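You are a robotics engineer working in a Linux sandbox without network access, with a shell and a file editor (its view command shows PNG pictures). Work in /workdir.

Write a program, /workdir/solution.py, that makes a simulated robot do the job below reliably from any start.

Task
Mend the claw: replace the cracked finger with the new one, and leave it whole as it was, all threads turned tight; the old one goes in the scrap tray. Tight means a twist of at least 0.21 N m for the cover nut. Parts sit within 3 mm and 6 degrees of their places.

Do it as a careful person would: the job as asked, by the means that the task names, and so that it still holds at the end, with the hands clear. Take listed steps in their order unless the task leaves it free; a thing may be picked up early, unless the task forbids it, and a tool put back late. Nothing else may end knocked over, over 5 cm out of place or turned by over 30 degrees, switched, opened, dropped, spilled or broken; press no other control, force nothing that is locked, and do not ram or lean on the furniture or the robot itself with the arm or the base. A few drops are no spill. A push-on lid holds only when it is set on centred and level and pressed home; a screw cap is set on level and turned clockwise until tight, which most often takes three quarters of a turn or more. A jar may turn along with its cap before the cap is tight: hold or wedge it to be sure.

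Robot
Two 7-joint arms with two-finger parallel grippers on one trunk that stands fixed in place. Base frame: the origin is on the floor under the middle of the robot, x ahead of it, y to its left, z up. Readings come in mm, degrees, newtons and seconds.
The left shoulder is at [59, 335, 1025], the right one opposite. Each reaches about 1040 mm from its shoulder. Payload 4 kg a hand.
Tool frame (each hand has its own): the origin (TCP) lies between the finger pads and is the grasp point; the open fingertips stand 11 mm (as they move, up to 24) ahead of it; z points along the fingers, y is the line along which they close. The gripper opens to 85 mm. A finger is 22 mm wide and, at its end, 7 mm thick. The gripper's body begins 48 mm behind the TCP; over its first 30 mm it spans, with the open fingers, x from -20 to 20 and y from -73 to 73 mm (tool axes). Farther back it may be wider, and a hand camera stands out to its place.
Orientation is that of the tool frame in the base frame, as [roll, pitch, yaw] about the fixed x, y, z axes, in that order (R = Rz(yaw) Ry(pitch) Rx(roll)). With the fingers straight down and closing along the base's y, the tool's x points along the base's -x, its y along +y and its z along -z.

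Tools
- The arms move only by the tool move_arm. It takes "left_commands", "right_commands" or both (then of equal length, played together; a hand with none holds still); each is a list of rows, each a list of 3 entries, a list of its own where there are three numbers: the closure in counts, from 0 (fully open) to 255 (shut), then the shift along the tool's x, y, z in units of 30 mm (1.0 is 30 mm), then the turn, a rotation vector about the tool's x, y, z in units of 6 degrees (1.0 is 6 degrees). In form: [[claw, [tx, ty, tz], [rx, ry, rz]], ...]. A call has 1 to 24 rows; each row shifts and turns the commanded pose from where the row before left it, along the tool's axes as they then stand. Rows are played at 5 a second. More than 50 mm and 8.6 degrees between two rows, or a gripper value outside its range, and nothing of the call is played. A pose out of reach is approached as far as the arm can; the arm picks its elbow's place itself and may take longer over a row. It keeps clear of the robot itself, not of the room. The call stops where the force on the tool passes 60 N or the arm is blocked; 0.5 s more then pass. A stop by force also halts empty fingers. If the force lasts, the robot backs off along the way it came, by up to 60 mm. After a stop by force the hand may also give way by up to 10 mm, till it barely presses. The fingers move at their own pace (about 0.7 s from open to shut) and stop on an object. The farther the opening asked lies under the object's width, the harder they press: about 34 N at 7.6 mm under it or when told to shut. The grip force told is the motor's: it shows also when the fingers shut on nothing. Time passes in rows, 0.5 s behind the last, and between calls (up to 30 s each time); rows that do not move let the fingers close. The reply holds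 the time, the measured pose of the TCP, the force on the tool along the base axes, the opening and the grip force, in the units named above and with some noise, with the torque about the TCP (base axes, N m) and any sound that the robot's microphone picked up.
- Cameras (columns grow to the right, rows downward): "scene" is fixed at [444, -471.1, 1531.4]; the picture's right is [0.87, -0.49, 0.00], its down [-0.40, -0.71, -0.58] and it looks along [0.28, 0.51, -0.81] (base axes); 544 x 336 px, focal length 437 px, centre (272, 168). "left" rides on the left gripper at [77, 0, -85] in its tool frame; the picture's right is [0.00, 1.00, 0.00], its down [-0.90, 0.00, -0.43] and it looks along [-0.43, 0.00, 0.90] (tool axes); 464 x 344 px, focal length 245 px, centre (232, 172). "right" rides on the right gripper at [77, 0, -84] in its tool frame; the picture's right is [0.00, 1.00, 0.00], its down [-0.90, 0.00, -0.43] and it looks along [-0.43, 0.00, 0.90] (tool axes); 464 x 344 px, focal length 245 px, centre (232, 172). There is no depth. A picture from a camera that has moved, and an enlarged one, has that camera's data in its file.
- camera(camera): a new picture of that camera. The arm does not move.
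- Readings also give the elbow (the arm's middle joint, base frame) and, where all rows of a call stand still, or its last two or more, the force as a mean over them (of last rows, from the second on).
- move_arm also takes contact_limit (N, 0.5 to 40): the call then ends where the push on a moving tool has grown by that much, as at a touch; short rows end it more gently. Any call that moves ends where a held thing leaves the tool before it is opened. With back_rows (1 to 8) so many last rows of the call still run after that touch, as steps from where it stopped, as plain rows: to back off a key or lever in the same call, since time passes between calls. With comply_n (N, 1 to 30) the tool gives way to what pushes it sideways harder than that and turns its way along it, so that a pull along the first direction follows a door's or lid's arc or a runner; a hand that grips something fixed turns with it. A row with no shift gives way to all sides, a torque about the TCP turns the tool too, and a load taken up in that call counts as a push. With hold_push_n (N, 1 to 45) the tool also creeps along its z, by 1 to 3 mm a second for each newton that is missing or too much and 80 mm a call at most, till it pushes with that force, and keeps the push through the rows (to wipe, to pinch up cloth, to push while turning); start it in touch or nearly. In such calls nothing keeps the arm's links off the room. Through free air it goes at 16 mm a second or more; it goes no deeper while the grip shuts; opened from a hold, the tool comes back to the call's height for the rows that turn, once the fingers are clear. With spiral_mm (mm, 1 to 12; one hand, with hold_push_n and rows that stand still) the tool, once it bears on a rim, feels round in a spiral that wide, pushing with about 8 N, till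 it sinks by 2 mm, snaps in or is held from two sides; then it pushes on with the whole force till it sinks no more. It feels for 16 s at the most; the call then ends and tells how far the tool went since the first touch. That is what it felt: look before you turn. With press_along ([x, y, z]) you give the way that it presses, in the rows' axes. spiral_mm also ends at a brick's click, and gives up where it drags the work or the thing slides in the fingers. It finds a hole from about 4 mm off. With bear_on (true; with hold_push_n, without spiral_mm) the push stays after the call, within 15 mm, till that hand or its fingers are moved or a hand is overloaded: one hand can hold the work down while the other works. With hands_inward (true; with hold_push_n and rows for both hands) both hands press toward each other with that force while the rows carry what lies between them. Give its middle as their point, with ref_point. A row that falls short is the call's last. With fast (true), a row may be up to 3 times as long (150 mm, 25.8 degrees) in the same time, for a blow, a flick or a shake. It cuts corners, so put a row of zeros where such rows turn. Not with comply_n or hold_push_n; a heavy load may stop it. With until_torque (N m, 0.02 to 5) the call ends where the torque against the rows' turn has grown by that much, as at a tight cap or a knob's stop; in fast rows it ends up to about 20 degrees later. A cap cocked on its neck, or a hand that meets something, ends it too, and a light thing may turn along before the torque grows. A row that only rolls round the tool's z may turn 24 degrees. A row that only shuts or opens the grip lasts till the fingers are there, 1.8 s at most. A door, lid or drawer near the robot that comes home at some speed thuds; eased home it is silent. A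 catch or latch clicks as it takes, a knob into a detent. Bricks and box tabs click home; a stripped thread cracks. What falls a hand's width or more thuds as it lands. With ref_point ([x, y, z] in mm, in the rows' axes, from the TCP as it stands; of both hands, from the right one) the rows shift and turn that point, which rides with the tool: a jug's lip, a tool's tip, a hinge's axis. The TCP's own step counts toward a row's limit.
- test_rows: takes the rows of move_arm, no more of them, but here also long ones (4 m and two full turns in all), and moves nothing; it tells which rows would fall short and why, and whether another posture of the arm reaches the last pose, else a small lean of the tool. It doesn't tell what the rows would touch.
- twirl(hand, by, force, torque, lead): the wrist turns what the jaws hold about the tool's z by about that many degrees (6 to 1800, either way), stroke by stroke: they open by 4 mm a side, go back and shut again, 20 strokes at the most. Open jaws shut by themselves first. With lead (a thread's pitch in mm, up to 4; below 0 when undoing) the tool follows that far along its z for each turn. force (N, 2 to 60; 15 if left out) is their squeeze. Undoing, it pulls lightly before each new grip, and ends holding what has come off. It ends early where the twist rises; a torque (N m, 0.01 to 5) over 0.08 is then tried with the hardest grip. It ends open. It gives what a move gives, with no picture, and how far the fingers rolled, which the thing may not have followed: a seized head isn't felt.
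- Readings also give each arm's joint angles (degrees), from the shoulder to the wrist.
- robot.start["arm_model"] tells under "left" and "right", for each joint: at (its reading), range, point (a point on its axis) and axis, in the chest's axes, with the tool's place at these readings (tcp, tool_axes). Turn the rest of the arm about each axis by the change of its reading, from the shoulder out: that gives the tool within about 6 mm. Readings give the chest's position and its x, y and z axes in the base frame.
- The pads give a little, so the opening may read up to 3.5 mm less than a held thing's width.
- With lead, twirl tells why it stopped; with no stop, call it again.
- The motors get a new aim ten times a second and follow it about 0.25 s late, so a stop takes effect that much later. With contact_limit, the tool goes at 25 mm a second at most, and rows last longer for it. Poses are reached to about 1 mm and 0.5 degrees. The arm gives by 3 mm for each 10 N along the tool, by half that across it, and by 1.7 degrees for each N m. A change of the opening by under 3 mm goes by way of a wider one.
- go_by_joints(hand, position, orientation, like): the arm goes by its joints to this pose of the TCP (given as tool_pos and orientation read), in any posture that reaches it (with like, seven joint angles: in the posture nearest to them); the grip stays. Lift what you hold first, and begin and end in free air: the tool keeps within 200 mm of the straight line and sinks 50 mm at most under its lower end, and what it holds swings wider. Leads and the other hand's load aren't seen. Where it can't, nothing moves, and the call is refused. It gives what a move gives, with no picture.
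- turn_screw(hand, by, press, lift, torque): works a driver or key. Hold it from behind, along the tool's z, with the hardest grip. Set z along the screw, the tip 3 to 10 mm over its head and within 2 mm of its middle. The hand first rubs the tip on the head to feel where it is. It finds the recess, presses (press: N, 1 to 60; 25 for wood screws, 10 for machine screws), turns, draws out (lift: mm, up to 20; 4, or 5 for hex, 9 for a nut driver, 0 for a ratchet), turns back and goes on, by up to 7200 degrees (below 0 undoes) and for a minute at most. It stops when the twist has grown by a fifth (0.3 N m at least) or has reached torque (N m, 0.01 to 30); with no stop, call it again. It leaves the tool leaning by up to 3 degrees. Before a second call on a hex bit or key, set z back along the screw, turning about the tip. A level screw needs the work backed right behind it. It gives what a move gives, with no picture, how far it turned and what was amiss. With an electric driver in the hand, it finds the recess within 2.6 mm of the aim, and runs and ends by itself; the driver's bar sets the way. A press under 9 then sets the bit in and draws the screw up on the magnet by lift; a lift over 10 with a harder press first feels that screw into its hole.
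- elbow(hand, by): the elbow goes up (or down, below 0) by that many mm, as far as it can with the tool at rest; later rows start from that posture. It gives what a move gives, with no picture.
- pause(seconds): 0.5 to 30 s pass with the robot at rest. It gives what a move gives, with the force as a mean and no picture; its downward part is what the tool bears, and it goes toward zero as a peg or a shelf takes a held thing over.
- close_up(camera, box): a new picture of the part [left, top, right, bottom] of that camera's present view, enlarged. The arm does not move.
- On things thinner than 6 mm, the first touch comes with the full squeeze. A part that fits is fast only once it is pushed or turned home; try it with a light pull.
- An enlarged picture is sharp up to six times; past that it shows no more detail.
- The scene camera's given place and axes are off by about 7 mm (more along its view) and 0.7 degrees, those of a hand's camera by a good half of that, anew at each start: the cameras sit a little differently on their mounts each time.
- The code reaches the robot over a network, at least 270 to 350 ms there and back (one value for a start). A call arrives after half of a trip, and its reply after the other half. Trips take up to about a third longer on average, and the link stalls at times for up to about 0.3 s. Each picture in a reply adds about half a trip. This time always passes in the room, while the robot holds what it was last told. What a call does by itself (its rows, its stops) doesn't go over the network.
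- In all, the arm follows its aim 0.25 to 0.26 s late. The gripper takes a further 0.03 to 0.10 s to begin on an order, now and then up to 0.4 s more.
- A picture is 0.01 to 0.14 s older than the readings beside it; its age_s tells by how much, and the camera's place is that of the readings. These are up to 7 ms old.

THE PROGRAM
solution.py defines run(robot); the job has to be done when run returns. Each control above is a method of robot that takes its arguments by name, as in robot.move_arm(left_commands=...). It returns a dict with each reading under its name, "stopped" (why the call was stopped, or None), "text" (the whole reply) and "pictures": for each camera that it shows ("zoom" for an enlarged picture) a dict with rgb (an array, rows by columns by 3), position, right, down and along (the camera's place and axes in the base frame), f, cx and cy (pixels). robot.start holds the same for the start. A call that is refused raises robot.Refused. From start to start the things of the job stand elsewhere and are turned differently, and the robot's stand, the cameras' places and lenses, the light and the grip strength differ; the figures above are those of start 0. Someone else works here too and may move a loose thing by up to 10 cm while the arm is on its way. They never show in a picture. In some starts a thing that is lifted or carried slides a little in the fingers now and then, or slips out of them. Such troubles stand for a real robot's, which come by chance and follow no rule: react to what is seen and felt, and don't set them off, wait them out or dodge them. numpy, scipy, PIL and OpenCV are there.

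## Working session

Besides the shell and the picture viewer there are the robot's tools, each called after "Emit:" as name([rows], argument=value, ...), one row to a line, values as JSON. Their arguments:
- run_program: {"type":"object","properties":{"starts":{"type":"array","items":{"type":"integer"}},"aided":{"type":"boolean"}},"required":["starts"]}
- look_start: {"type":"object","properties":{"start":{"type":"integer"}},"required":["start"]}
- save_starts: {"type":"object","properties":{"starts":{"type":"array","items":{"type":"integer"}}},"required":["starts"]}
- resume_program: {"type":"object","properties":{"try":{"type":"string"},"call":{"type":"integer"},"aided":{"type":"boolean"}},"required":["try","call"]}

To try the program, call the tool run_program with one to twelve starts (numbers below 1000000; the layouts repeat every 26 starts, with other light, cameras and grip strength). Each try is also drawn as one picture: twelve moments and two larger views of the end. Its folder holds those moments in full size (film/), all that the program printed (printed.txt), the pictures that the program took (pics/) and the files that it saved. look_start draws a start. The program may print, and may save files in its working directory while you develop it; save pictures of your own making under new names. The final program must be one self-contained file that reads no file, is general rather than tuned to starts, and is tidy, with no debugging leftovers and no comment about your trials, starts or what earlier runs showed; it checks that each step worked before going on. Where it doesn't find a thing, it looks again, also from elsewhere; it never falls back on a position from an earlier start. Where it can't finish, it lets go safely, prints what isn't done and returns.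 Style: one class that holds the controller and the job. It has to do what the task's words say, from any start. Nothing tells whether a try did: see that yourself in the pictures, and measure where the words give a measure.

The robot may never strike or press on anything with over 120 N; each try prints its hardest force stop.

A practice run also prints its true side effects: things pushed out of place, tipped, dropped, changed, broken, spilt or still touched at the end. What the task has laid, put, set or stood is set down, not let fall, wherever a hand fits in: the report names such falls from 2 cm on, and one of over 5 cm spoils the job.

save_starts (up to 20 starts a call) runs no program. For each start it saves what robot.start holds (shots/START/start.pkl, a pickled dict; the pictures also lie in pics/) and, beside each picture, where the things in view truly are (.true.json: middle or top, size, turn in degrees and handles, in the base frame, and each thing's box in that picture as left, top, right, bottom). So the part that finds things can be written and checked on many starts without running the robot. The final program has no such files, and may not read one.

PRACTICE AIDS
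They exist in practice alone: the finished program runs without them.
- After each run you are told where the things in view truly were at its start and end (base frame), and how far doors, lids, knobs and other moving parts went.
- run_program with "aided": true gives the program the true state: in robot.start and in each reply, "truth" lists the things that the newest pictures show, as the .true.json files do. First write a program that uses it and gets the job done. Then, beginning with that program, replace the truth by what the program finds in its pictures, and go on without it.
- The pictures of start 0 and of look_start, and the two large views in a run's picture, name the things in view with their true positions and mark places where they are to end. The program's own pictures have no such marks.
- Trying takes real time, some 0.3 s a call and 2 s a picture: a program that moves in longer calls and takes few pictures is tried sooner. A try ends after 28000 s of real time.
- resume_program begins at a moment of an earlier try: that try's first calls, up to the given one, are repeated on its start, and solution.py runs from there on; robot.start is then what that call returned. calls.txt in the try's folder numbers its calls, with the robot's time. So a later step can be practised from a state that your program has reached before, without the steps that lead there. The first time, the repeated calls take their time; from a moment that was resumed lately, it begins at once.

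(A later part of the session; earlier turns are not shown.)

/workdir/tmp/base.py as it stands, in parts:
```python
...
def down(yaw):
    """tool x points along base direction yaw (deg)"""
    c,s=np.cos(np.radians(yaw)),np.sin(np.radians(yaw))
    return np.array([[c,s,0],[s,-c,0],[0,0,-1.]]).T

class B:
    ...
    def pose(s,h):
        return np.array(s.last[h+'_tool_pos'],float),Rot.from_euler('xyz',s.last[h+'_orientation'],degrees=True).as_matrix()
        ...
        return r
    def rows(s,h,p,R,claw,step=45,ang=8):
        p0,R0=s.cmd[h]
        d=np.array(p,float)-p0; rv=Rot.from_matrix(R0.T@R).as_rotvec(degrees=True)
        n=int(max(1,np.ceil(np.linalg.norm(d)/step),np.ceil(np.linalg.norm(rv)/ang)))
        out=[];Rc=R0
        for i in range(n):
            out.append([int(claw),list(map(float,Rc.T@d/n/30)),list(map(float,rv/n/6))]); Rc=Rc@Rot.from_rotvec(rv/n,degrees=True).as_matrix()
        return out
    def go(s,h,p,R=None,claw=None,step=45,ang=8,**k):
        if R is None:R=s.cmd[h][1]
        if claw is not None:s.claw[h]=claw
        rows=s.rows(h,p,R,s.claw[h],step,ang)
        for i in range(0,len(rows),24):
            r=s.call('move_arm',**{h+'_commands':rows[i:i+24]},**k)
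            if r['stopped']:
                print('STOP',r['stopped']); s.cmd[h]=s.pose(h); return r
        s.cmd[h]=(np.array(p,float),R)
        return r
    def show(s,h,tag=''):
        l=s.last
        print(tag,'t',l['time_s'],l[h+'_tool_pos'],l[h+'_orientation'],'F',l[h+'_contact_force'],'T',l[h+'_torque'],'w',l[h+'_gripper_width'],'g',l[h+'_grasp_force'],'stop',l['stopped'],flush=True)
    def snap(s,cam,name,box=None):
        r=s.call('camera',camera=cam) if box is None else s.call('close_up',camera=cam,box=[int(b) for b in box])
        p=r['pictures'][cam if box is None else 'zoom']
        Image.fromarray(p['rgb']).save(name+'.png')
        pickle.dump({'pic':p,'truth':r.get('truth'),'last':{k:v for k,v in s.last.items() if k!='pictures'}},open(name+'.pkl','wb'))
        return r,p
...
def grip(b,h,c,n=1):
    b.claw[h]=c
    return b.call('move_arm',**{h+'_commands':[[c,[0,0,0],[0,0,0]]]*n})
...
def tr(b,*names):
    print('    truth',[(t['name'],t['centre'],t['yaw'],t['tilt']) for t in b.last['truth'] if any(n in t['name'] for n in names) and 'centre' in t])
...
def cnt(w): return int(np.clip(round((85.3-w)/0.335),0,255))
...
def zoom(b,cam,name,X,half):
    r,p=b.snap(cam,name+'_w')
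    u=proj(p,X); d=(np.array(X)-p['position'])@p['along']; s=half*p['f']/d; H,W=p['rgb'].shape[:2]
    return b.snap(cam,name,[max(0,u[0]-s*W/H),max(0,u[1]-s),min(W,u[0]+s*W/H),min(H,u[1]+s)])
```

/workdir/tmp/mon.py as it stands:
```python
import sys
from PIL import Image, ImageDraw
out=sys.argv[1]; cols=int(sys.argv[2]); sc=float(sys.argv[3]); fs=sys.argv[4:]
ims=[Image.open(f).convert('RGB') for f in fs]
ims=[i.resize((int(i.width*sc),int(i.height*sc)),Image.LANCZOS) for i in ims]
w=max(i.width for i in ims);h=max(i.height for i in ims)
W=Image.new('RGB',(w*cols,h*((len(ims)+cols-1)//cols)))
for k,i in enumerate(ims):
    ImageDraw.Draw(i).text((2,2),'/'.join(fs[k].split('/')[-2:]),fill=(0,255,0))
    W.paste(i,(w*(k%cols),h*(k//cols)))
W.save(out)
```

Emit:
run_program(starts=[6,7,13,15], aided=true)

```text
start 6: the program ran to its end; ended at 240 s after 60 calls; force stops 0; side effects: none; picture: runs/006_start6/film.png
truly, at the start (base frame, mm): blue finger middle [622.0, -58.0, 772.0], turned -90.0 degrees; new finger middle [734.0, 123.0, 748.0], turned -154.0 degrees; brass collar middle [666.0, -20.0, 788.0], turned -90.0 degrees; brass collar middle [666.0, -60.0, 788.0], turned -90.0 degrees; claw cover middle [679.0, -40.0, 807.0], turned -90.0 degrees; cover nut middle [692.0, 16.0, 809.0], turned -90.0 degrees; cover nut middle [692.0, -96.0, 809.0], turned -90.0 degrees; cracked finger middle [624.0, -23.0, 772.0], turned -90.0 degrees; scrap top [698.0, -260.0, 744.0], turned -90.0 degrees; scrap tray middle [698.0, -260.0, 752.0], turned -90.0 degrees; purple t-shirt middle [662.0, -504.0, 764.0], its own corners (two of the hem, then the upper outer ends) [[594.0, -515.0, 741.0], [619.0, -512.0, 742.0], [695.0, -549.0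, 741.0], [587.0, -395.0, 741.0]], the middle of its top edge [708.0, -454.0, 742.0], 20% lying open
truly, at the end (base frame, mm): blue finger middle [622.0, -57.0, 772.0], turned -92.0 degrees; new finger middle [734.0, 123.0, 748.0], turned -154.0 degrees; brass collar middle [666.0, -20.0, 788.0], turned -90.0 degrees; brass collar middle [666.0, -61.0, 788.0], turned -92.0 degrees; claw cover middle [679.0, -40.0, 807.0], turned -90.0 degrees; cover nut middle [560.0, 30.0, 748.0], turned 24.0 degrees; cover nut middle [560.0, -99.0, 748.0], turned -21.0 degrees; cracked finger middle [624.0, -23.0, 772.0], turned -90.0 degrees; scrap top [698.0, -260.0, 744.0], turned -90.0 degrees; scrap tray middle [698.0, -260.0, 752.0], turned -90.0 degrees; leaflet middle [1000.0, -56.0, 873.0], turned -93.0 degrees; purple t-shirt middle [662.0, -504.0, 764.0], its own corners (two of the hem, then the upper outer ends) [[594.0, -515.0, 741.0], [619.0, -512.0, 742.0], [695.0, -549.0, 741.0], [587.0, -395.0, 741.0]], the middle of its top edge [708.0, -454.0, 742.0], 20% lying open

start 7: the program ran to its end; ended at 237 s after 60 calls; force stops 0; side effects: none; picture: runs/006_start7/film.png
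truly, at the start (base frame, mm): pinion middle [701.0, -20.0, 772.0], turned -75.0 degrees; blue finger middle [622.0, -58.0, 772.0], turned -90.0 degrees; new finger middle [677.0, 114.0, 748.0], turned 26.0 degrees; brass collar middle [666.0, -20.0, 788.0], turned -90.0 degrees; brass collar middle [666.0, -60.0, 788.0], turned -90.0 degrees; claw cover middle [679.0, -40.0, 807.0], turned -90.0 degrees; cover nut middle [692.0, 16.0, 809.0], turned -90.0 degrees; cover nut middle [692.0, -96.0, 809.0], turned -90.0 degrees; cracked finger middle [624.0, -23.0, 772.0], turned -90.0 degrees; scrap top [698.0, -260.0, 744.0], turned -90.0 degrees; door lever middle [389.0, 522.0, 1021.0], turned to -0.0 degrees (shut 0.0, open 40.0); scrap tray middle [698.0, -260.0, 752.0], turned -90.0 degrees; purple t-shirt middle [662.0, -504.0, 764.0], its own corners (two of the hem, then the upper outer ends) [[594.0, -515.0, 741.0], [619.0, -512.0, 742.0], [695.0, -549.0, 741.0], [587.0, -395.0, 741.0]], the middle of its top edge [708.0, -454.0, 742.0], 20% lying open
truly, at the end (base frame, mm): pinion middle [701.0, -20.0, 772.0], turned -75.0 degrees; blue finger middle [622.0, -57.0, 772.0], turned -92.0 degrees; new finger middle [677.0, 114.0, 748.0], turned 26.0 degrees; brass collar middle [666.0, -20.0, 788.0], turned -90.0 degrees; brass collar middle [666.0, -61.0, 788.0], turned -92.0 degrees; claw cover middle [679.0, -40.0, 807.0], turned -90.0 degrees; cover nut middle [559.0, 30.0, 748.0], turned 23.0 degrees; cover nut middle [559.0, -100.0, 748.0], turned -21.0 degrees; cracked finger middle [624.0, -23.0, 772.0], turned -90.0 degrees; scrap top [698.0, -260.0, 744.0], turned -90.0 degrees; scrap tray middle [698.0, -260.0, 752.0], turned -90.0 degrees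; leaflet middle [1010.0, -86.0, 873.0], turned -77.0 degrees; purple t-shirt middle [662.0, -504.0, 764.0], its own corners (two of the hem, then the upper outer ends) [[594.0, -515.0, 741.0], [619.0, -512.0, 742.0], [695.0, -549.0, 741.0], [587.0, -395.0, 741.0]], the middle of its top edge [708.0, -454.0, 742.0], 20% lying open
truly, parts that move: door lever turns from 0 (shut) to 40 (open) degrees: -0 at the start, -0 to -0 on the way, -0 at the end

start 13: the program ran to its end; ended at 240 s after 60 calls; force stops 0; side effects: none; picture: runs/006_start13/film.png
truly, at the start (base frame, mm): blue finger middle [622.0, -58.0, 772.0], turned -90.0 degrees; new finger middle [676.0, 172.0, 748.0], turned 51.0 degrees; brass collar middle [666.0, -20.0, 788.0], turned -90.0 degrees; claw cover middle [679.0, -40.0, 807.0], turned -90.0 degrees; cover nut middle [692.0, 16.0, 809.0], turned -90.0 degrees; cover nut middle [692.0, -96.0, 809.0], turned -90.0 degrees; cracked finger middle [624.0, -23.0, 772.0], turned -90.0 degrees; scrap top [698.0, -260.0, 744.0], turned -90.0 degrees; scrap tray middle [698.0, -260.0, 752.0], turned -90.0 degrees; purple t-shirt middle [662.0, -504.0, 764.0], its own corners (two of the hem, then the upper outer ends) [[594.0, -515.0, 741.0], [619.0, -512.0, 742.0], [695.0, -549.0, 741.0], [587.0, -395.0, 741.0]], the middle of its top edge [708.0, -454.0, 742.0], 20% lying open
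truly, at the end (base frame, mm): pinion middle [701.0, -20.0, 772.0], turned -75.0 degrees; blue finger middle [622.0, -57.0, 772.0], turned -92.0 degrees; new finger middle [676.0, 172.0, 748.0], turned 51.0 degrees; brass collar middle [666.0, -20.0, 788.0], turned -90.0 degrees; brass collar middle [666.0, -61.0, 788.0], turned -92.0 degrees; claw cover middle [679.0, -40.0, 807.0], turned -90.0 degrees; cover nut middle [560.0, 31.0, 748.0], turned 21.0 degrees; cover nut middle [561.0, -99.0, 748.0], turned -21.0 degrees; cracked finger middle [624.0, -23.0, 772.0], turned -90.0 degrees; scrap top [698.0, -260.0, 744.0], turned -90.0 degrees; scrap tray middle [698.0, -260.0, 752.0], turned -90.0 degrees; leaflet middle [993.0, -102.0, 873.0], turned -88.0 degrees; purple t-shirt middle [662.0, -504.0, 764.0], its own corners (two of the hem, then the upper outer ends) [[594.0, -515.0, 741.0], [619.0, -512.0, 742.0], [695.0, -549.0, 741.0], [587.0, -395.0, 741.0]], the middle of its top edge [708.0, -454.0, 742.0], 20% lying open

start 15: the program ran to its end; ended at 242 s after 60 calls; force stops 0; side effects: none; picture: runs/006_start15/film.png
truly, at the start (base frame, mm): blue finger middle [622.0, -58.0, 772.0], turned -90.0 degrees; new finger middle [669.0, 278.0, 748.0], turned 99.0 degrees; brass collar middle [666.0, -20.0, 788.0], turned -90.0 degrees; brass collar middle [666.0, -60.0, 788.0], turned -90.0 degrees; claw cover middle [679.0, -40.0, 807.0], turned -90.0 degrees; cover nut middle [692.0, 16.0, 809.0], turned -90.0 degrees; cover nut middle [692.0, -96.0, 809.0], turned -90.0 degrees; cracked finger middle [624.0, -23.0, 772.0], turned -90.0 degrees; scrap top [698.0, -260.0, 744.0], turned -90.0 degrees; door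 lever middle [389.0, 522.0, 1021.0], turned to -0.0 degrees (shut 0.0, open 40.0); scrap tray middle [698.0, -260.0, 752.0], turned -90.0 degrees; purple t-shirt middle [662.0, -504.0, 764.0], its own corners (two of the hem, then the upper outer ends) [[594.0, -515.0, 741.0], [619.0, -512.0, 742.0], [695.0, -549.0, 741.0], [587.0, -395.0, 741.0]], the middle of its top edge [708.0, -454.0, 742.0], 20% lying open
truly, at the end (base frame, mm): pinion middle [701.0, -20.0, 772.0], turned -75.0 degrees; blue finger middle [622.0, -57.0, 772.0], turned -91.0 degrees; new finger middle [669.0, 278.0, 748.0], turned 99.0 degrees; brass collar middle [666.0, -20.0, 788.0], turned -90.0 degrees; brass collar middle [666.0, -61.0, 788.0], turned -91.0 degrees; claw cover middle [679.0, -40.0, 807.0], turned -90.0 degrees; cover nut middle [561.0, 30.0, 748.0], turned 23.0 degrees; cover nut middle [560.0, -100.0, 748.0], turned -21.0 degrees; cracked finger middle [624.0, -23.0, 772.0], turned -90.0 degrees; scrap top [698.0, -260.0, 744.0], turned -90.0 degrees; leaflet middle [934.0, 68.0, 873.0], turned -76.0 degrees; scrap tray middle [698.0, -260.0, 752.0], turned -90.0 degrees; purple t-shirt middle [662.0, -504.0, 764.0], its own corners (two of the hem, then the upper outer ends) [[594.0, -515.0, 741.0], [619.0, -512.0, 742.0], [695.0, -549.0, 741.0], [587.0, -395.0, 741.0]], the middle of its top edge [708.0, -454.0, 742.0], 20% lying open
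truly, parts that move: door lever turns from 0 (shut) to 40 (open) degrees: -0 at the start, -0 to -0 on the way, -0 at the end
```

```bash
cd /workdir; grep -v '^back' runs/006_start7/log.txt | sed "s/'cover nut', //g; s/stop None//" | cut -c1-200 | head -50
```

```text
at t 3.3 [693.1, -97.7, 827.0] [-180.0, 0.2, 179.9] F [0.7, -0.8, 1.0] T [0.03, 0.02, -0.01] w 42.0 g 0.0 
stroke -18.0 -18.0 t 5.8 [692.7, -96.1, 827.3] [179.9, 0.2, -162.1] F [0.0, 1.2, -7.7] T [-0.01, -0.06, -0.01] w 28.1 g 37.4 
    truth [([692.0, 16.0, 809.0], -90.0, 0), ([692.0, -96.0, 809.0], -72.0, 0)]
stroke -308.0 -326.0 t 19.4 [692.5, -96.2, 829.7] [-179.7, 0.0, -174.0] F [3.7, -1.1, -4.1] T [-0.13, -0.13, -0.05] w 27.6 g 38.1 
    truth [([692.0, 16.0, 809.0], -90.0, 0), ([692.0, -96.0, 810.0], -124.0, 0)]
stroke -318.0 -644.0 t 33.1 [692.3, -96.2, 831.0] [-179.7, -0.2, -176.1] F [-1.8, -2.7, -5.2] T [-0.14, -0.06, 0.0] w 27.3 g 37.6 
    truth [([692.0, 16.0, 809.0], -90.0, 0), ([692.0, -96.0, 811.0], -165.0, 0)]
stroke -320 -964.0 t 46.7 [692.6, -96.4, 831.8] [179.9, 0.2, -175.8] F [2.5, -1.7, -7.4] T [0.06, -0.04, 0.0] w 26.0 g 38.1 
    truth [([692.0, 16.0, 809.0], -90.0, 0), ([692.0, -96.0, 813.0], 159.0, 0)]
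stroke -318.0 -1282.0 t 60.5 [692.2, -96.2, 833.8] [-179.8, 0.2, -178.0] F [0.9, -2.3, -4.8] T [0.01, -0.08, 0.03] w 26.2 g 37.3 
    truth [([692.0, 16.0, 809.0], -90.0, 0), ([692.0, -96.0, 814.0], 116.0, 0)]
stroke -320 -1602.0 t 74.2 [692.5, -96.2, 835.4] [-179.8, 0.2, -177.4] F [3.2, 0.4, -5.5] T [-0.03, -0.07, 0.01] w 25.8 g 37.5 
    truth [([692.0, 16.0, 809.0], -90.0, 0), ([692.0, -96.0, 815.0], 72.0, 0)]
stroke -318.0 -1920.0 t 87.6 [692.3, -96.2, 837.0] [-179.8, 0.2, -177.9] F [3.1, -1.4, -6.3] T [0.02, -0.07, 0.05] w 26.2 g 37.9 
    truth [([692.0, 16.0, 809.0], -90.0, 0), ([692.0, -96.0, 816.0], 26.0, 0)]
stroke -320 -2240.0 t 101.5 [692.2, -95.4, 841.3] [-179.6, 0.2, -177.9] F [0.7, -1.9, 0.0] T [-0.03, -0.04, -0.03] w 25.9 g 38.0 
    truth [([692.0, 16.0, 809.0], -90.0, 0), ([692.0, -96.0, 820.0], -19.0, 0)]
lift t 102.7 [692.5, -94.2, 850.8] [-179.8, 0.1, -177.9] F [0.2, 0.3, -0.7] T [0.03, 0.03, -0.01] w 25.9 g 37.8 
    truth [([692.0, 16.0, 809.0], -90.0, 0), ([692.0, -96.0, 862.0], -19.0, 0)]
up t 105.7 [692.3, -95.3, 883.5] [-179.8, 0.1, -179.7] F [0.8, 0.3, -0.3] T [0.0, 0.02, -0.01] w 25.9 g 37.8 
low t 109.8 [559.3, -99.7, 776.7] [179.9, 0.2, -179.7] F [-0.6, 0.6, 0.7] T [0.01, 0.02, 0.01] w 25.9 g 37.8 
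STOP stopped in row 5 (right hand): the force on the tool changed by as much as was asked; the commanded pose now lies on the row's line, as far along as the tool got
down t 111.6 [559.7, -99.6, 769.3] [180.0, 0.1, -179.8] F [0.1, -1.2, -0.4] T [0.01, -0.02, -0.03] w 25.9 g 37.9 stop stopped in row 5 (right hand): the force on the tool changed by as much as was ask
    truth [([692.0, 16.0, 809.0], -90.0, 0), ([559.0, -100.0, 748.0], -21.0, 0)]
at t 120.7 [691.6, 18.2, 827.9] [180.0, 0.2, -180.0] F [0.6, 0.3, 1.3] T [0.04, 0.06, 0.01] w 42.3 g 0.0 
stroke -318.0 -318.0 t 128.0 [691.2, 16.3, 828.5] [179.9, -0.3, 138.3] F [-0.2, 3.4, -3.6] T [0.01, 0.02, -0.01] w 27.9 g 37.8 
    truth [([692.0, 16.0, 810.0], -132.0, 0), ([559.0, -100.0, 748.0], -21.0, 0)]
stroke -308.0 -626.0 t 142.1 [691.9, 15.8, 830.9] [-179.9, 0.0, 128.1] F [0.8, -0.3, -4.9] T [-0.03, 0.05, 0.02] w 28.1 g 37.8 
    truth [([692.0, 16.0, 811.0], 176.0, 0), ([559.0, -100.0, 748.0], -21.0, 0)]
stroke -320 -946.0 t 156.5 [692.3, 15.2, 831.7] [179.8, 0.2, 129.9] F [3.5, -1.3, -4.0] T [0.11, -0.15, -0.06] w 27.9 g 37.5 
    truth [([692.0, 16.0, 812.0], 137.0, 0), ([559.0, -100.0, 748.0], -21.0, 0)]
stroke -320 -1266.0 t 170.7 [692.4, 15.4, 833.2] [180.0, -0.1, 131.9] F [0.9, 0.6, -5.5] T [0.02, -0.01, -0.03] w 27.6 g 38.0 
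    truth [([692.0, 16.0, 814.0], 98.0, 0), ([559.0, -100.0, 748.0], -21.0, 0)]
stroke -318.0 -1584.0 t 184.7 [691.8, 16.2, 834.3] [-179.6, -0.2, 131.8] F [-2.5, 2.4, -5.8] T [-0.1, 0.07, -0.02] w 26.8 g 38.2 
    truth [([692.0, 16.0, 815.0], 57.0, 0), ([559.0, -100.0, 748.0], -21.0, 0)]
stroke -318.0 -1902.0 t 198.7 [691.9, 15.7, 836.4] [179.9, 0.0, 131.7] F [-0.1, 0.2, -4.9] T [-0.04, 0.03, 0.03] w 26.0 g 37.9 
    truth [([692.0, 16.0, 816.0], 17.0, 0), ([559.0, -100.0, 748.0], -21.0, 0)]
stroke -318.0 -2220.0 t 212.9 [692.2, 15.8, 841.5] [180.0, 0.0, 131.6] F [0.2, 0.5, 0.0] T [-0.04, -0.01, -0.04] w 26.4 g 37.9 
    truth [([692.0, 16.0, 820.0], -25.0, 0), ([559.0, -100.0, 748.0], -21.0, 0)]
lift t 214.3 [691.9, 15.5, 851.3] [180.0, 0.0, 131.7] F [-0.5, -0.7, 0.5] T [0.0, 0.01, 0.01] w 26.4 g 37.6 
    truth [([694.0, 17.0, 861.0], -25.0, 0), ([559.0, -100.0, 748.0], -21.0, 0)]
up t 222.6 [692.1, 15.7, 883.8] [-179.9, 0.0, 179.8] F [-0.2, 0.0, -0.2] T [-0.03, 0.03, 0.0] w 26.4 g 38.1 
low t 228.3 [557.3, 30.5, 777.0] [-179.9, 0.0, 179.8] F [-0.2, -0.2, -0.7] T [0.03, 0.01, 0.03] w 26.4 g 38.2 
STOP stopped in row 5 (left hand): the force on the tool changed by as much as was asked; the commanded pose now lies on the row's line, as far along as the tool got
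down t 230.1 [559.3, 30.3, 769.2] [-179.9, 0.0, 179.8] F [0.0, -0.1, 0.2] T [0.02, 0.01, 0.04] w 26.4 g 37.7 stop stopped in row 5 (left hand): the force on the tool changed by as much as was asked; t
    truth [('blue finger', [622.0, -57.0, 772.0], -92.0, 0), ('new finger', [677.0, 114.0, 748.0], 26.0, 0), ([559.0, 30.0, 748.0], 23.0, 0), ([559.0, -100.0, 748.0], -21.0, 0), ('cracked finger', [62
```

```bash
cd /workdir/runs/006_start7; python3 ../../tmp/mon.py ../../tmp/v.png 3 1 left_held_w.png left_held.png nonuts_w.png nonuts.png s_nonuts.png ../006_start6/s_nonuts.png; tail -8 calls.txt
```

```text
53 230.1 s move_arm
54 231.4 s move_arm
55 232.8 s move_arm
56 234.4 s move_arm
57 234.6 s camera
58 235.2 s close_up
59 235.7 s camera
60 236.2 s close_up
```

View /workdir/tmp/v.png

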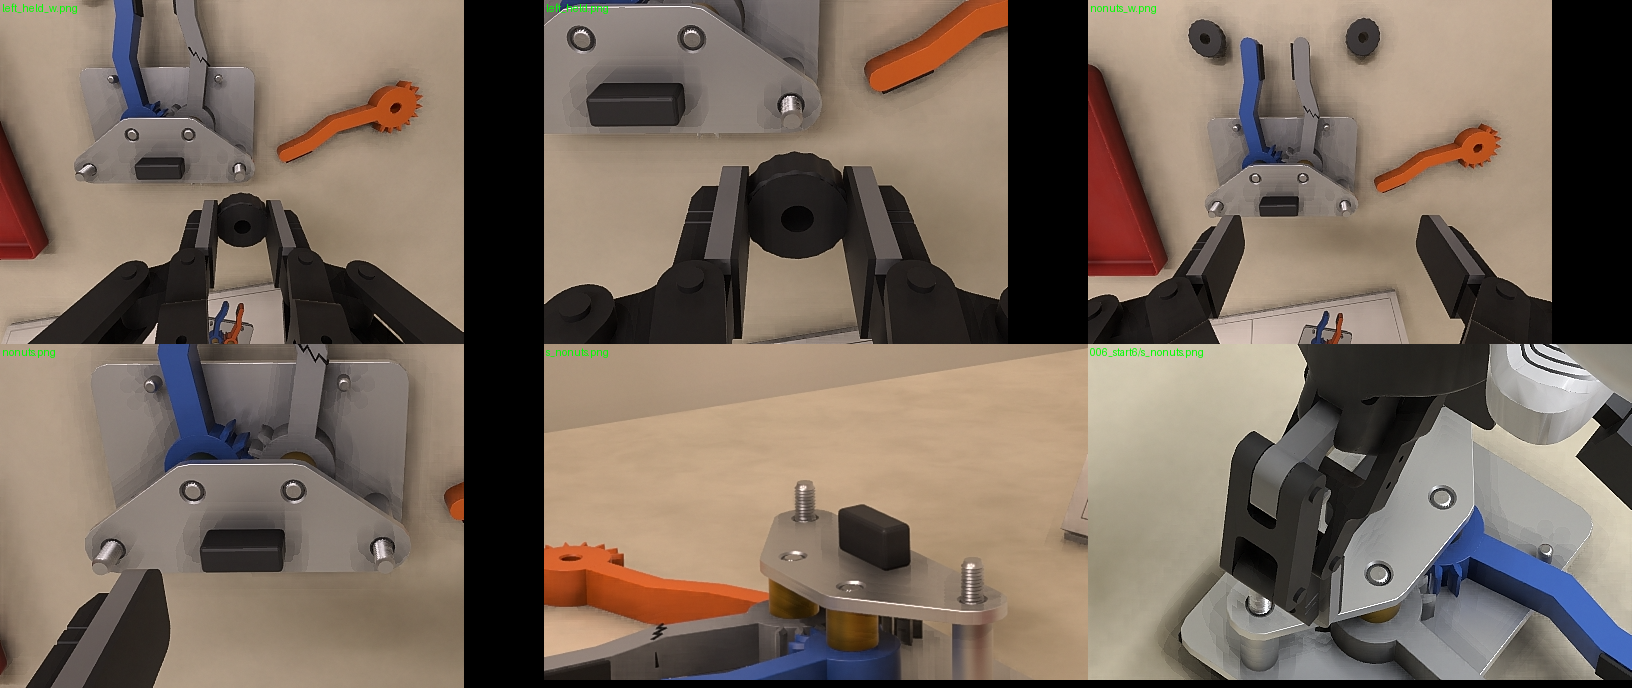

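```bash
cd /workdir
cat tmp/base.py > solution.py; cat >> solution.py <<'E'
def fine(b,h,p,R=None):
    b.go(h,p,R)
    for i in range(4):
        e=np.array(p)-b.pose(h)[0]
        if np.hypot(*e[:2])<0.45: break
        b.cmd[h]=(b.cmd[h][0]-0.5*e,b.cmd[h][1]); b.go(h,p)
def put(b,h,xy,z,w):
    p=b.cmd[h][0]
    b.go(h,[*xy,p[2]]); b.go(h,[*xy,z+8]); b.show(h,'low'); b.go(h,[*xy,z-8],step=3,contact_limit=4); b.show(h,'down')
    grip(b,h,cnt(w)); b.go(h,[*xy,880])
def run(robot):
    b=B(robot)
    h='left'
    b.go(h,[691,-20,880],down(90),claw=cnt(30)); b.show(h); b.go(h,[500,250,1000],down(180),claw=0)
    h='right'
    b.go(h,[691,-40,900],down(-90),claw=cnt(30)); fine(b,h,[691,-40,850]); b.go(h,[691,-40,827]); grip(b,h,255); b.show(h,'cover'); tr(b,'cover')
    b.snap(h,'cov0')
    b.go(h,[691,-40,860],step=5,contact_limit=12); b.show(h,'lift'); tr(b,'cover')
    b.snap(h,'cov1')
    b.go(h,[691,-40,880]); put(b,h,[600,-165],770,30); tr(b,'cover')
    b.go(h,[640,-30,900],down(180),claw=0)
    zoom(b,h,'open',[666,-30,780],60); zoom(b,'scene','s_open',[679,-40,780],60)
    b.go(h,[666,20,860],down(-90)); b.show(h); zoom(b,h,'open2',[666,-30,780],50)
    b.go(h,[666,-20,860],claw=cnt(30)); fine(b,h,[666,-20,830]); b.go(h,[666,-20,807],step=5,contact_limit=8); grip(b,h,255); b.show(h,'collar'); tr(b,'collar')
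    b.go(h,[666,-20,835],step=5,contact_limit=12); b.show(h,'lift'); tr(b,'collar'); b.go(h,[666,-20,860])
    zoom(b,h,'collar',[666,-20,840],30)
    b.go(h,[640,-30,900],down(180))
    put(b,h,[560,-250],767,30); tr(b,'collar')
    b.go(h,[640,-30,900],down(180),claw=0)
    zoom(b,h,'open3',[666,-30,780],60)
    b.go(h,[450,-300,1000]); h='left'
    b.go(h,[666,-30,900],down(180)); b.go(h,[690,-20,860]); b.show(h); zoom(b,h,'open4',[676,-30,780],40)
    b.go(h,[620,-20,860],down(0)); b.show(h); zoom(b,h,'open5',[676,-30,780],40)
    tr(b,'')
E
```

```text
(no output)
```

Emit:
resume_program(try="006_start7", call=60, aided=true)

```text
start 7: the program ran to its end; ended at 319 s after 56 calls; force stops 0; side effects: none; picture: runs/007_start7/film.png
truly, at the start (base frame, mm): pinion middle [701.0, -20.0, 772.0], turned -75.0 degrees; blue finger middle [622.0, -58.0, 772.0], turned -90.0 degrees; new finger middle [677.0, 114.0, 748.0], turned 26.0 degrees; brass collar middle [666.0, -20.0, 788.0], turned -90.0 degrees; brass collar middle [666.0, -60.0, 788.0], turned -90.0 degrees; claw cover middle [679.0, -40.0, 807.0], turned -90.0 degrees; cover nut middle [692.0, 16.0, 809.0], turned -90.0 degrees; cover nut middle [692.0, -96.0, 809.0], turned -90.0 degrees; cracked finger middle [624.0, -23.0, 772.0], turned -90.0 degrees; scrap top [698.0, -260.0, 744.0], turned -90.0 degrees; door lever middle [389.0, 522.0, 1021.0], turned to -0.0 degrees (shut 0.0, open 40.0); scrap tray middle [698.0, -260.0, 752.0], turned -90.0 degrees; purple t-shirt middle [662.0, -504.0, 764.0], its own corners (two of the hem, then the upper outer ends) [[594.0, -515.0, 741.0], [619.0, -512.0, 742.0], [695.0, -549.0, 741.0], [587.0, -395.0, 741.0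]], the middle of its top edge [708.0, -454.0, 742.0], 20% lying open
truly, at the end (base frame, mm): blue finger middle [622.0, -57.0, 772.0], turned -92.0 degrees; new finger middle [677.0, 114.0, 748.0], turned 26.0 degrees; brass collar middle [666.0, -20.0, 788.0], turned -90.0 degrees; brass collar middle [666.0, -61.0, 788.0], turned -92.0 degrees; claw cover middle [679.0, -40.0, 807.0], turned -90.0 degrees; cover nut middle [559.0, 30.0, 748.0], turned 23.0 degrees; cover nut middle [559.0, -100.0, 748.0], turned -21.0 degrees; cracked finger middle [624.0, -23.0, 772.0], turned -90.0 degrees; scrap top [698.0, -260.0, 744.0], turned -90.0 degrees; scrap tray middle [698.0, -260.0, 752.0], turned -90.0 degrees; leaflet middle [1010.0, -86.0, 873.0], turned -77.0 degrees
truly, parts that move: door lever turns from 0 (shut) to 40 (open) degrees: -0 at the start, -0 to -0 on the way, -0 at the end
```

```bash
cd /workdir; cd $(ls -d runs/* | tail -1); pwd; grep -v '^STOP' log.txt | sed "s/stop None//; s/stop stopped.*/STOPPED/" | cut -c1-600; python3 ../../tmp/mon.py ../../tmp/v.png 3 1 cov0.png cov1.png open.png s_open.png open2.png collar.png open3.png open4.png open5.png; tail -1 calls.txt
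```

```text
/workdir/runs/007_start7
 t 239.4 [668.4, -8.7, 892.1] [-180.0, 0.0, 141.7] F [0.4, 0.9, 0.1] T [-0.01, 0.01, -0.03] w 29.9 g 0.0 
cover t 254.2 [614.6, -130.5, 859.3] [-179.9, 0.3, -123.4] F [0.4, 0.3, 0.4] T [-0.02, -0.01, 0.03] w 0.0 g 29.7 
    truth [('claw cover', [679.0, -40.0, 807.0], -90.0, 1), ('cover nut', [559.0, 30.0, 748.0], 23.0, 0), ('cover nut', [559.0, -100.0, 748.0], -21.0, 0)]
lift t 256.9 [616.0, -132.9, 886.8] [-179.9, 0.3, -123.9] F [0.1, 1.1, -0.2] T [-0.01, 0.04, 0.0] w 0.0 g 29.0 
    truth [('claw cover', [679.0, -40.0, 807.0], -90.0, 1), ('cover nut', [559.0, 30.0, 748.0], 23.0, 0), ('cover nut', [559.0, -100.0, 748.0], -21.0, 0)]
low t 261.8 [470.6, -185.1, 804.3] [179.9, -0.1, -123.9] F [0.1, 0.7, -1.5] T [0.05, 0.02, 0.04] w 0.0 g 29.9 
down t 263.8 [470.0, -185.2, 788.6] [179.9, 0.0, -124.0] F [0.4, 0.6, 0.2] T [-0.01, 0.0, 0.04] w 0.0 g 29.5 
    truth [('claw cover', [679.0, -40.0, 807.0], -90.0, 1), ('cover nut', [559.0, 30.0, 748.0], 23.0, 0), ('cover nut', [559.0, -100.0, 748.0], -21.0, 0)]
 t 275.5 [627.4, -70.9, 887.2] [179.5, 0.2, -125.7] F [-0.4, 0.1, -0.5] T [-0.04, 0.04, -0.02] w 84.9 g 0.0 
collar t 287.0 [634.8, -94.3, 824.9] [179.9, 0.1, -126.4] F [0.3, -0.5, 0.8] T [0.0, -0.02, -0.02] w 0.0 g 29.7 
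    truth [('brass collar', [666.0, -20.0, 788.0], -90.0, 0), ('brass collar', [666.0, -61.0, 788.0], -92.0, 0)]
lift t 289.0 [634.1, -92.8, 853.5] [179.9, 0.1, -126.3] F [0.1, 0.7, -0.1] T [-0.02, 0.03, -0.02] w 0.0 g 29.9 
    truth [('brass collar', [666.0, -20.0, 788.0], -90.0, 0), ('brass collar', [666.0, -61.0, 788.0], -92.0, 0)]
low t 298.1 [410.4, -218.4, 782.0] [179.9, -0.2, 143.4] F [-0.1, -0.2, -0.4] T [-0.01, -0.01, 0.03] w 0.0 g 30.5 
down t 300.1 [411.3, -218.3, 768.8] [179.9, -0.2, 143.4] F [-0.3, 0.3, 0.0] T [0.01, 0.0, 0.03] w 0.0 g 31.0 
    truth [('brass collar', [666.0, -20.0, 788.0], -90.0, 0), ('brass collar', [666.0, -61.0, 788.0], -92.0, 0)]
 t 312.5 [666.4, -8.8, 872.3] [-179.9, 0.0, -128.8] F [-1.0, -0.4, -0.3] T [0.02, 0.0, 0.01] w 85.1 g 0.0 
 t 318.0 [643.3, -38.1, 871.8] [180.0, 0.2, 133.5] F [0.1, 0.2, -0.2] T [0.02, 0.01, 0.02] w 85.1 g 0.0 
    truth [('pinion', [701.0, -20.0, 772.0], -75.0, 0), ('blue finger', [622.0, -57.0, 772.0], -92.0, 0), ('new finger', [677.0, 114.0, 748.0], 26.0, 0), ('brass collar', [666.0, -20.0, 788.0], -90.0, 0), ('brass collar', [666.0, -61.0, 788.0], -92.0, 0), ('claw cover', [679.0, -40.0, 807.0], -90.0, 1), ('cover nut', [559.0, 30.0, 748.0], 23.0, 0), ('cover nut', [559.0, -100.0, 748.0], -21.0, 0), ('cracked finger', [624.0, -23.0, 772.0], -90.0, 0), ('scrap tray', [698.0, -260.0, 752.0], -90.0, 0), ('leaflet', [1010.0, -86.0, 873.0], -77.0, 0)]
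116 318.8 s close_up
```

View /workdir/tmp/v.png

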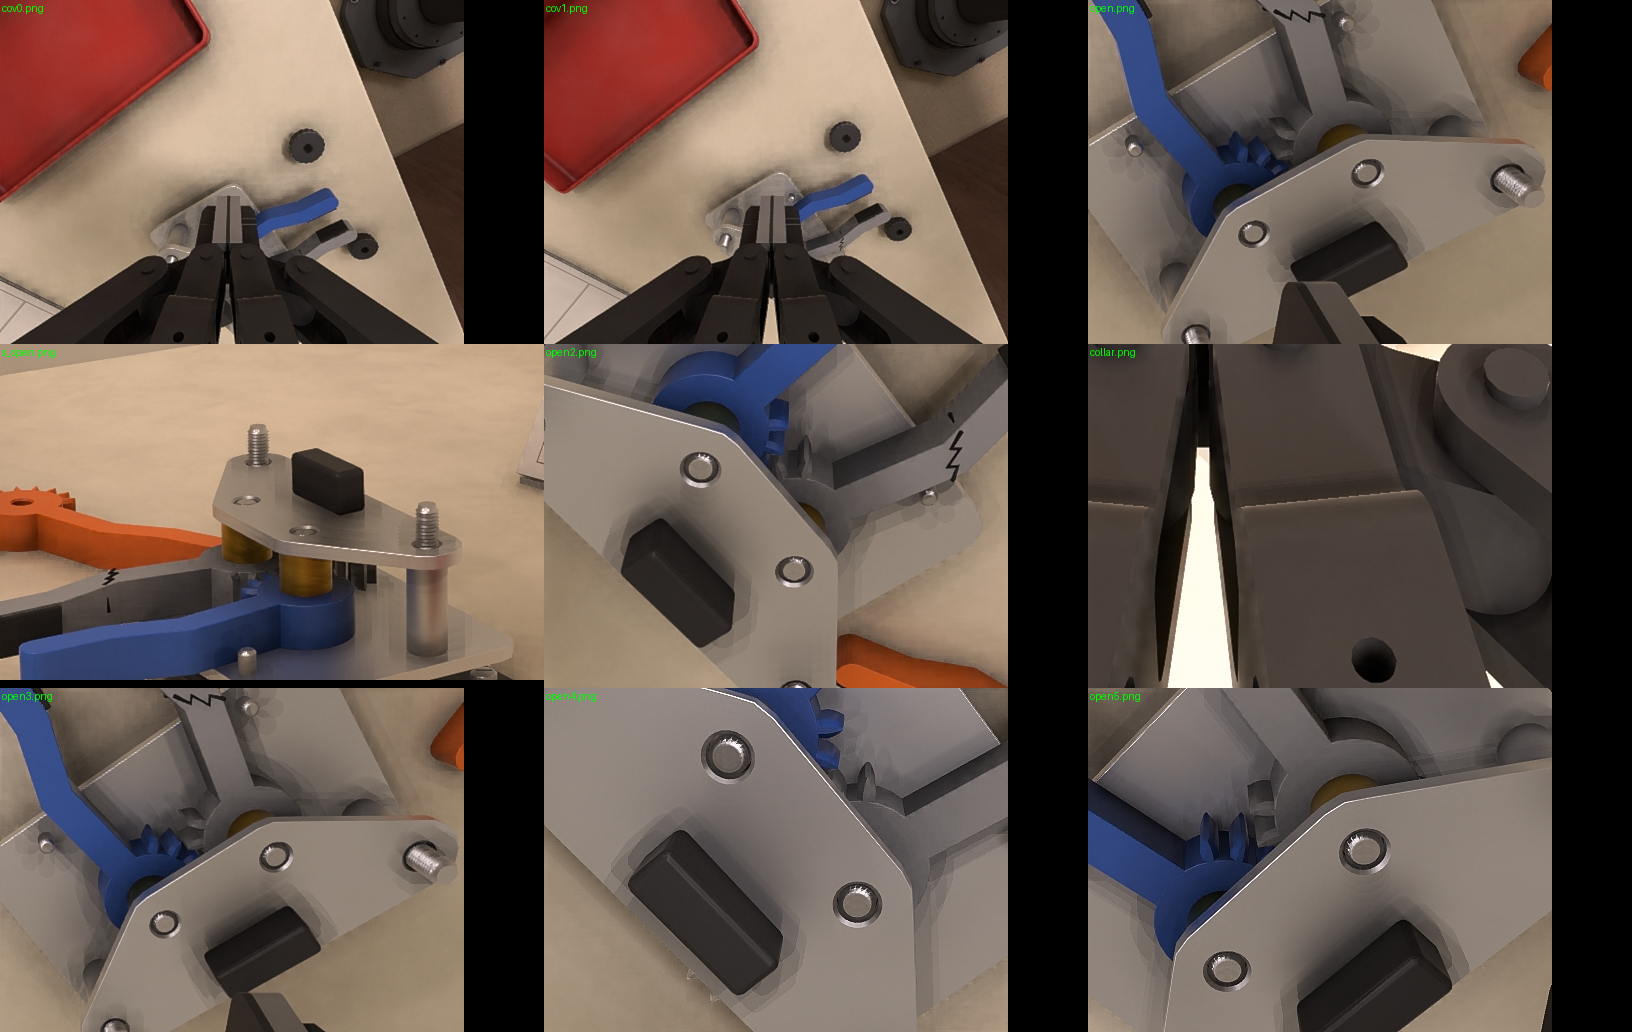

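```bash
cd /workdir; grep  '^back' runs/006_start7/log.txt | cut -c1-130 | head -7
python3 - <<'E'
s=open('tmp/base.py').read()
a=s.index('    def rows(s,h'); e=s.index('    def go(s,h')
s=s[:a]+'''    def rows(s,h,p,R,claw,step=45,ang=8):
        p0,R0=s.cmd[h]; p=np.array(p,float)
        sh=np.array([59,335 if h=='left' else -335])
        def split(p,R):
            yaw=np.degrees(np.arctan2(R[1,0]+R[0,1],R[0,0]-R[1,1])); az=np.degrees(np.arctan2(p[1]-sh[1],p[0]-sh[0]))
            return az+(yaw-az+180)%360-180,Rot.from_matrix(R@down(yaw).T).as_rotvec(degrees=True)
        y0,l0=split(p0,R0); y1,l1=split(p,R)
        n=int(max(1,np.ceil(np.linalg.norm(p-p0)/step),np.ceil((abs(y1-y0)+np.linalg.norm(l1-l0))/ang)))
        out=[];Rc=R0
        for i in range(1,n+1):
            Rn=Rot.from_rotvec(l0+(l1-l0)*i/n,degrees=True).as_matrix()@down(y0+(y1-y0)*i/n)
            out.append([int(claw),list(map(float,Rc.T@(p-p0)/n/30)),list(map(float,Rot.from_matrix(Rc.T@Rn).as_rotvec(degrees=True)/6))]); Rc=Rn
        return out
'''+s[e:]
open('tmp/base.py','w').write(s)
o=open('solution.py').read()
open('solution.py','w').write(s+o[o.index('def fine('):].replace("b.go(h,[691,-20,880],down(90),claw=cnt(30)); b.show(h); ",""))
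E
```

```text
back 320 t 12.3 [692.4, -96.0, 828.0] [-179.9, 0.1, -122.2] F [-0.4, -0.8, 0.3] T [0.03, -0.05, -0.03] w 38.4 g 0.0 stop None
back 320 t 25.9 [691.6, -95.6, 828.8] [-179.9, 0.1, -134.2] F [0.8, -0.8, -0.1] T [-0.01, 0.01, -0.03] w 37.6 g 0.2 stop None
back 320 t 39.6 [692.7, -95.8, 830.2] [-179.8, 0.0, -136.2] F [-0.4, 0.1, 0.3] T [0.01, 0.02, 0.03] w 38.7 g 0.1 stop None
back 320 t 53.3 [692.0, -95.3, 832.8] [-179.8, 0.2, -136.1] F [0.5, 0.0, 0.7] T [0.01, -0.01, -0.01] w 38.2 g 0.0 stop None
back 320 t 67.1 [691.8, -95.1, 834.7] [-179.9, 0.1, -137.9] F [0.2, 0.1, -0.8] T [0.01, 0.09, 0.03] w 38.1 g 0.0 stop None
back 318.0 t 80.6 [692.2, -94.7, 835.4] [-179.8, 0.0, -136.4] F [1.1, 0.6, -0.1] T [-0.01, 0.01, -0.05] w 38.2 g 0.1 stop None
back 320 t 94.2 [691.9, -95.9, 837.5] [-179.9, 0.2, -138.1] F [0.5, -0.6, 0.4] T [0.05, -0.01, 0.04] w 38.2 g 0.0 stop None
```

Emit:
resume_program(try="006_start7", call=60, aided=true)

```text
start 7: the program crashed; ended at 337 s after 56 calls; force stops 0; side effects: none; picture: runs/008_start7/film.png
truly, at the start (base frame, mm): pinion middle [701.0, -20.0, 772.0], turned -75.0 degrees; blue finger middle [622.0, -58.0, 772.0], turned -90.0 degrees; new finger middle [677.0, 114.0, 748.0], turned 26.0 degrees; brass collar middle [666.0, -20.0, 788.0], turned -90.0 degrees; brass collar middle [666.0, -60.0, 788.0], turned -90.0 degrees; claw cover middle [679.0, -40.0, 807.0], turned -90.0 degrees; cover nut middle [692.0, 16.0, 809.0], turned -90.0 degrees; cover nut middle [692.0, -96.0, 809.0], turned -90.0 degrees; cracked finger middle [624.0, -23.0, 772.0], turned -90.0 degrees; scrap top [698.0, -260.0, 744.0], turned -90.0 degrees; door lever middle [389.0, 522.0, 1021.0], turned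 to -0.0 degrees (shut 0.0, open 40.0); scrap tray middle [698.0, -260.0, 752.0], turned -90.0 degrees; purple t-shirt middle [662.0, -504.0, 764.0], its own corners (two of the hem, then the upper outer ends) [[594.0, -515.0, 741.0], [619.0, -512.0, 742.0], [695.0, -549.0, 741.0], [587.0, -395.0, 741.0]], the middle of its top edge [708.0, -454.0, 742.0], 20% lying open
truly, at the end (base frame, mm): pinion middle [701.0, -20.0, 772.0], turned -75.0 degrees; blue finger middle [622.0, -57.0, 772.0], turned -92.0 degrees; new finger middle [677.0, 114.0, 748.0], turned 26.0 degrees; brass collar middle [559.0, -251.0, 748.0], turned 180.0 degrees; brass collar middle [666.0, -61.0, 788.0], turned -92.0 degrees; claw cover middle [595.0, -164.0, 766.0], turned -90.0 degrees; cover nut middle [559.0, 30.0, 748.0], turned 23.0 degrees; cover nut middle [559.0, -100.0, 748.0], turned -21.0 degrees; cracked finger middle [624.0, -23.0, 772.0], turned -90.0 degrees; scrap top [698.0, -260.0, 744.0], turned -90.0 degrees; scrap tray middle [698.0, -260.0, 752.0], turned -90.0 degrees; purple t-shirt middle [662.0, -504.0, 764.0], its own corners (two of the hem, then the upper outer ends) [[594.0, -515.0, 741.0], [619.0, -512.0, 742.0], [695.0, -549.0, 741.0], [587.0, -395.0, 741.0]], the middle of its top edge [708.0, -454.0, 742.0], 20% lying open; leaflet middle [1010.0, -86.0, 873.0], turned -77.0 degrees
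truly, parts that move: door lever turns from 0 (shut) to 40 (open) degrees: -0 at the start, -0 to -0 on the way, -0 at the end
Traceback (most recent call last):
  File "solution.py", line 118, in run
    tr(b,'')
    ~~^^^^^^
  File "solution.py", line 66, in tr
    print('    truth',[(t['name'],t['centre'],t['yaw'],t['tilt']) for t in b.last['truth'] if any(n in t['name'] for n in names) and 'centre' in t])
                                              ~^^^^^^^
KeyError: 'yaw'
```

```bash
cd /workdir; cd $(ls -d runs/* | tail -1); pwd; grep -v '^STOP' log.txt | sed "s/stop None//; s/stop stopped.*/STOPPED/" | cut -c1-150; python3 ../../tmp/mon.py ../../tmp/v.png 3 1 cov0.png cov1.png open.png s_open.png open2.png collar.png open3.png open4.png open5.png; tail -1 calls.txt
```

```text
/workdir/runs/008_start7
cover t 252.7 [688.7, -37.5, 828.1] [179.5, 0.0, -90.0] F [-6.7, -1.5, 2.7] T [-0.04, 0.14, -0.03] w 12.1 g 37.7 
    truth [('claw cover', [680.0, -40.0, 807.0], -90.0, 0), ('cover nut', [559.0, 30.0, 748.0], 23.0, 0), ('cover nut', [559.0, -100.0, 748.0], -21.0,
lift t 256.1 [690.6, -39.5, 859.0] [-180.0, 0.1, -90.0] F [0.3, 0.8, -1.3] T [0.01, 0.02, 0.0] w 12.1 g 37.6 
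    truth [('claw cover', [682.0, -42.0, 837.0], -90.0, 0), ('cover nut', [559.0, 30.0, 748.0], 23.0, 0), ('cover nut', [559.0, -100.0, 748.0], -21.0,
low t 261.8 [604.7, -161.4, 786.3] [-179.7, 0.2, -90.0] F [1.2, 3.0, 14.4] T [-0.13, 0.16, 0.01] w 12.1 g 37.1 
down t 263.2 [604.4, -161.5, 786.3] [-179.7, 0.2, -90.0] F [-0.3, 0.3, 1.2] T [-0.01, -0.04, 0.04] w 12.1 g 38.6 STOPPED
    truth [('claw cover', [595.0, -164.0, 766.0], -90.0, 13), ('cover nut', [559.0, 30.0, 748.0], 23.0, 0), ('cover nut', [559.0, -100.0, 748.0], -21.
 t 286.0 [666.0, 19.7, 859.1] [-180.0, 0.1, -90.1] F [1.0, 0.5, -0.8] T [-0.04, -0.03, 0.01] w 85.2 g 0.1 
collar t 297.1 [665.5, -20.2, 807.0] [-179.9, 0.0, -90.0] F [1.0, 0.0, 1.1] T [-0.02, -0.02, 0.01] w 17.9 g 37.5 
    truth [('brass collar', [666.0, -20.0, 788.0], -90.0, 0), ('brass collar', [666.0, -61.0, 788.0], -92.0, 0)]
lift t 299.1 [665.1, -19.9, 834.8] [180.0, 0.0, -89.9] F [0.8, 0.4, 0.2] T [-0.03, 0.0, -0.02] w 17.9 g 37.4 
    truth [('brass collar', [665.0, -20.0, 816.0], -90.0, 0), ('brass collar', [666.0, -61.0, 788.0], -92.0, 0)]
low t 314.6 [558.9, -252.1, 772.9] [-179.9, 0.0, 179.9] F [0.7, 0.6, 0.1] T [-0.04, 0.03, 0.0] w 17.9 g 37.7 
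down t 316.5 [559.3, -250.4, 766.9] [-179.9, 0.1, 179.9] F [0.4, 0.1, 0.6] T [-0.02, 0.05, -0.01] w 17.9 g 38.0 STOPPED
    truth [('brass collar', [559.0, -251.0, 748.0], 180.0, 0), ('brass collar', [666.0, -61.0, 788.0], -92.0, 0)]
 t 328.9 [689.0, -20.3, 861.0] [-179.8, -0.2, -179.9] F [0.0, -0.1, 0.0] T [0.03, -0.02, -0.04] w 84.9 g 0.0 
 t 335.4 [621.6, -20.1, 861.1] [179.6, 0.1, 0.3] F [-0.1, 0.7, 0.7] T [0.02, -0.02, 0.0] w 84.9 g 0.0 
116 336.2 s close_up
```

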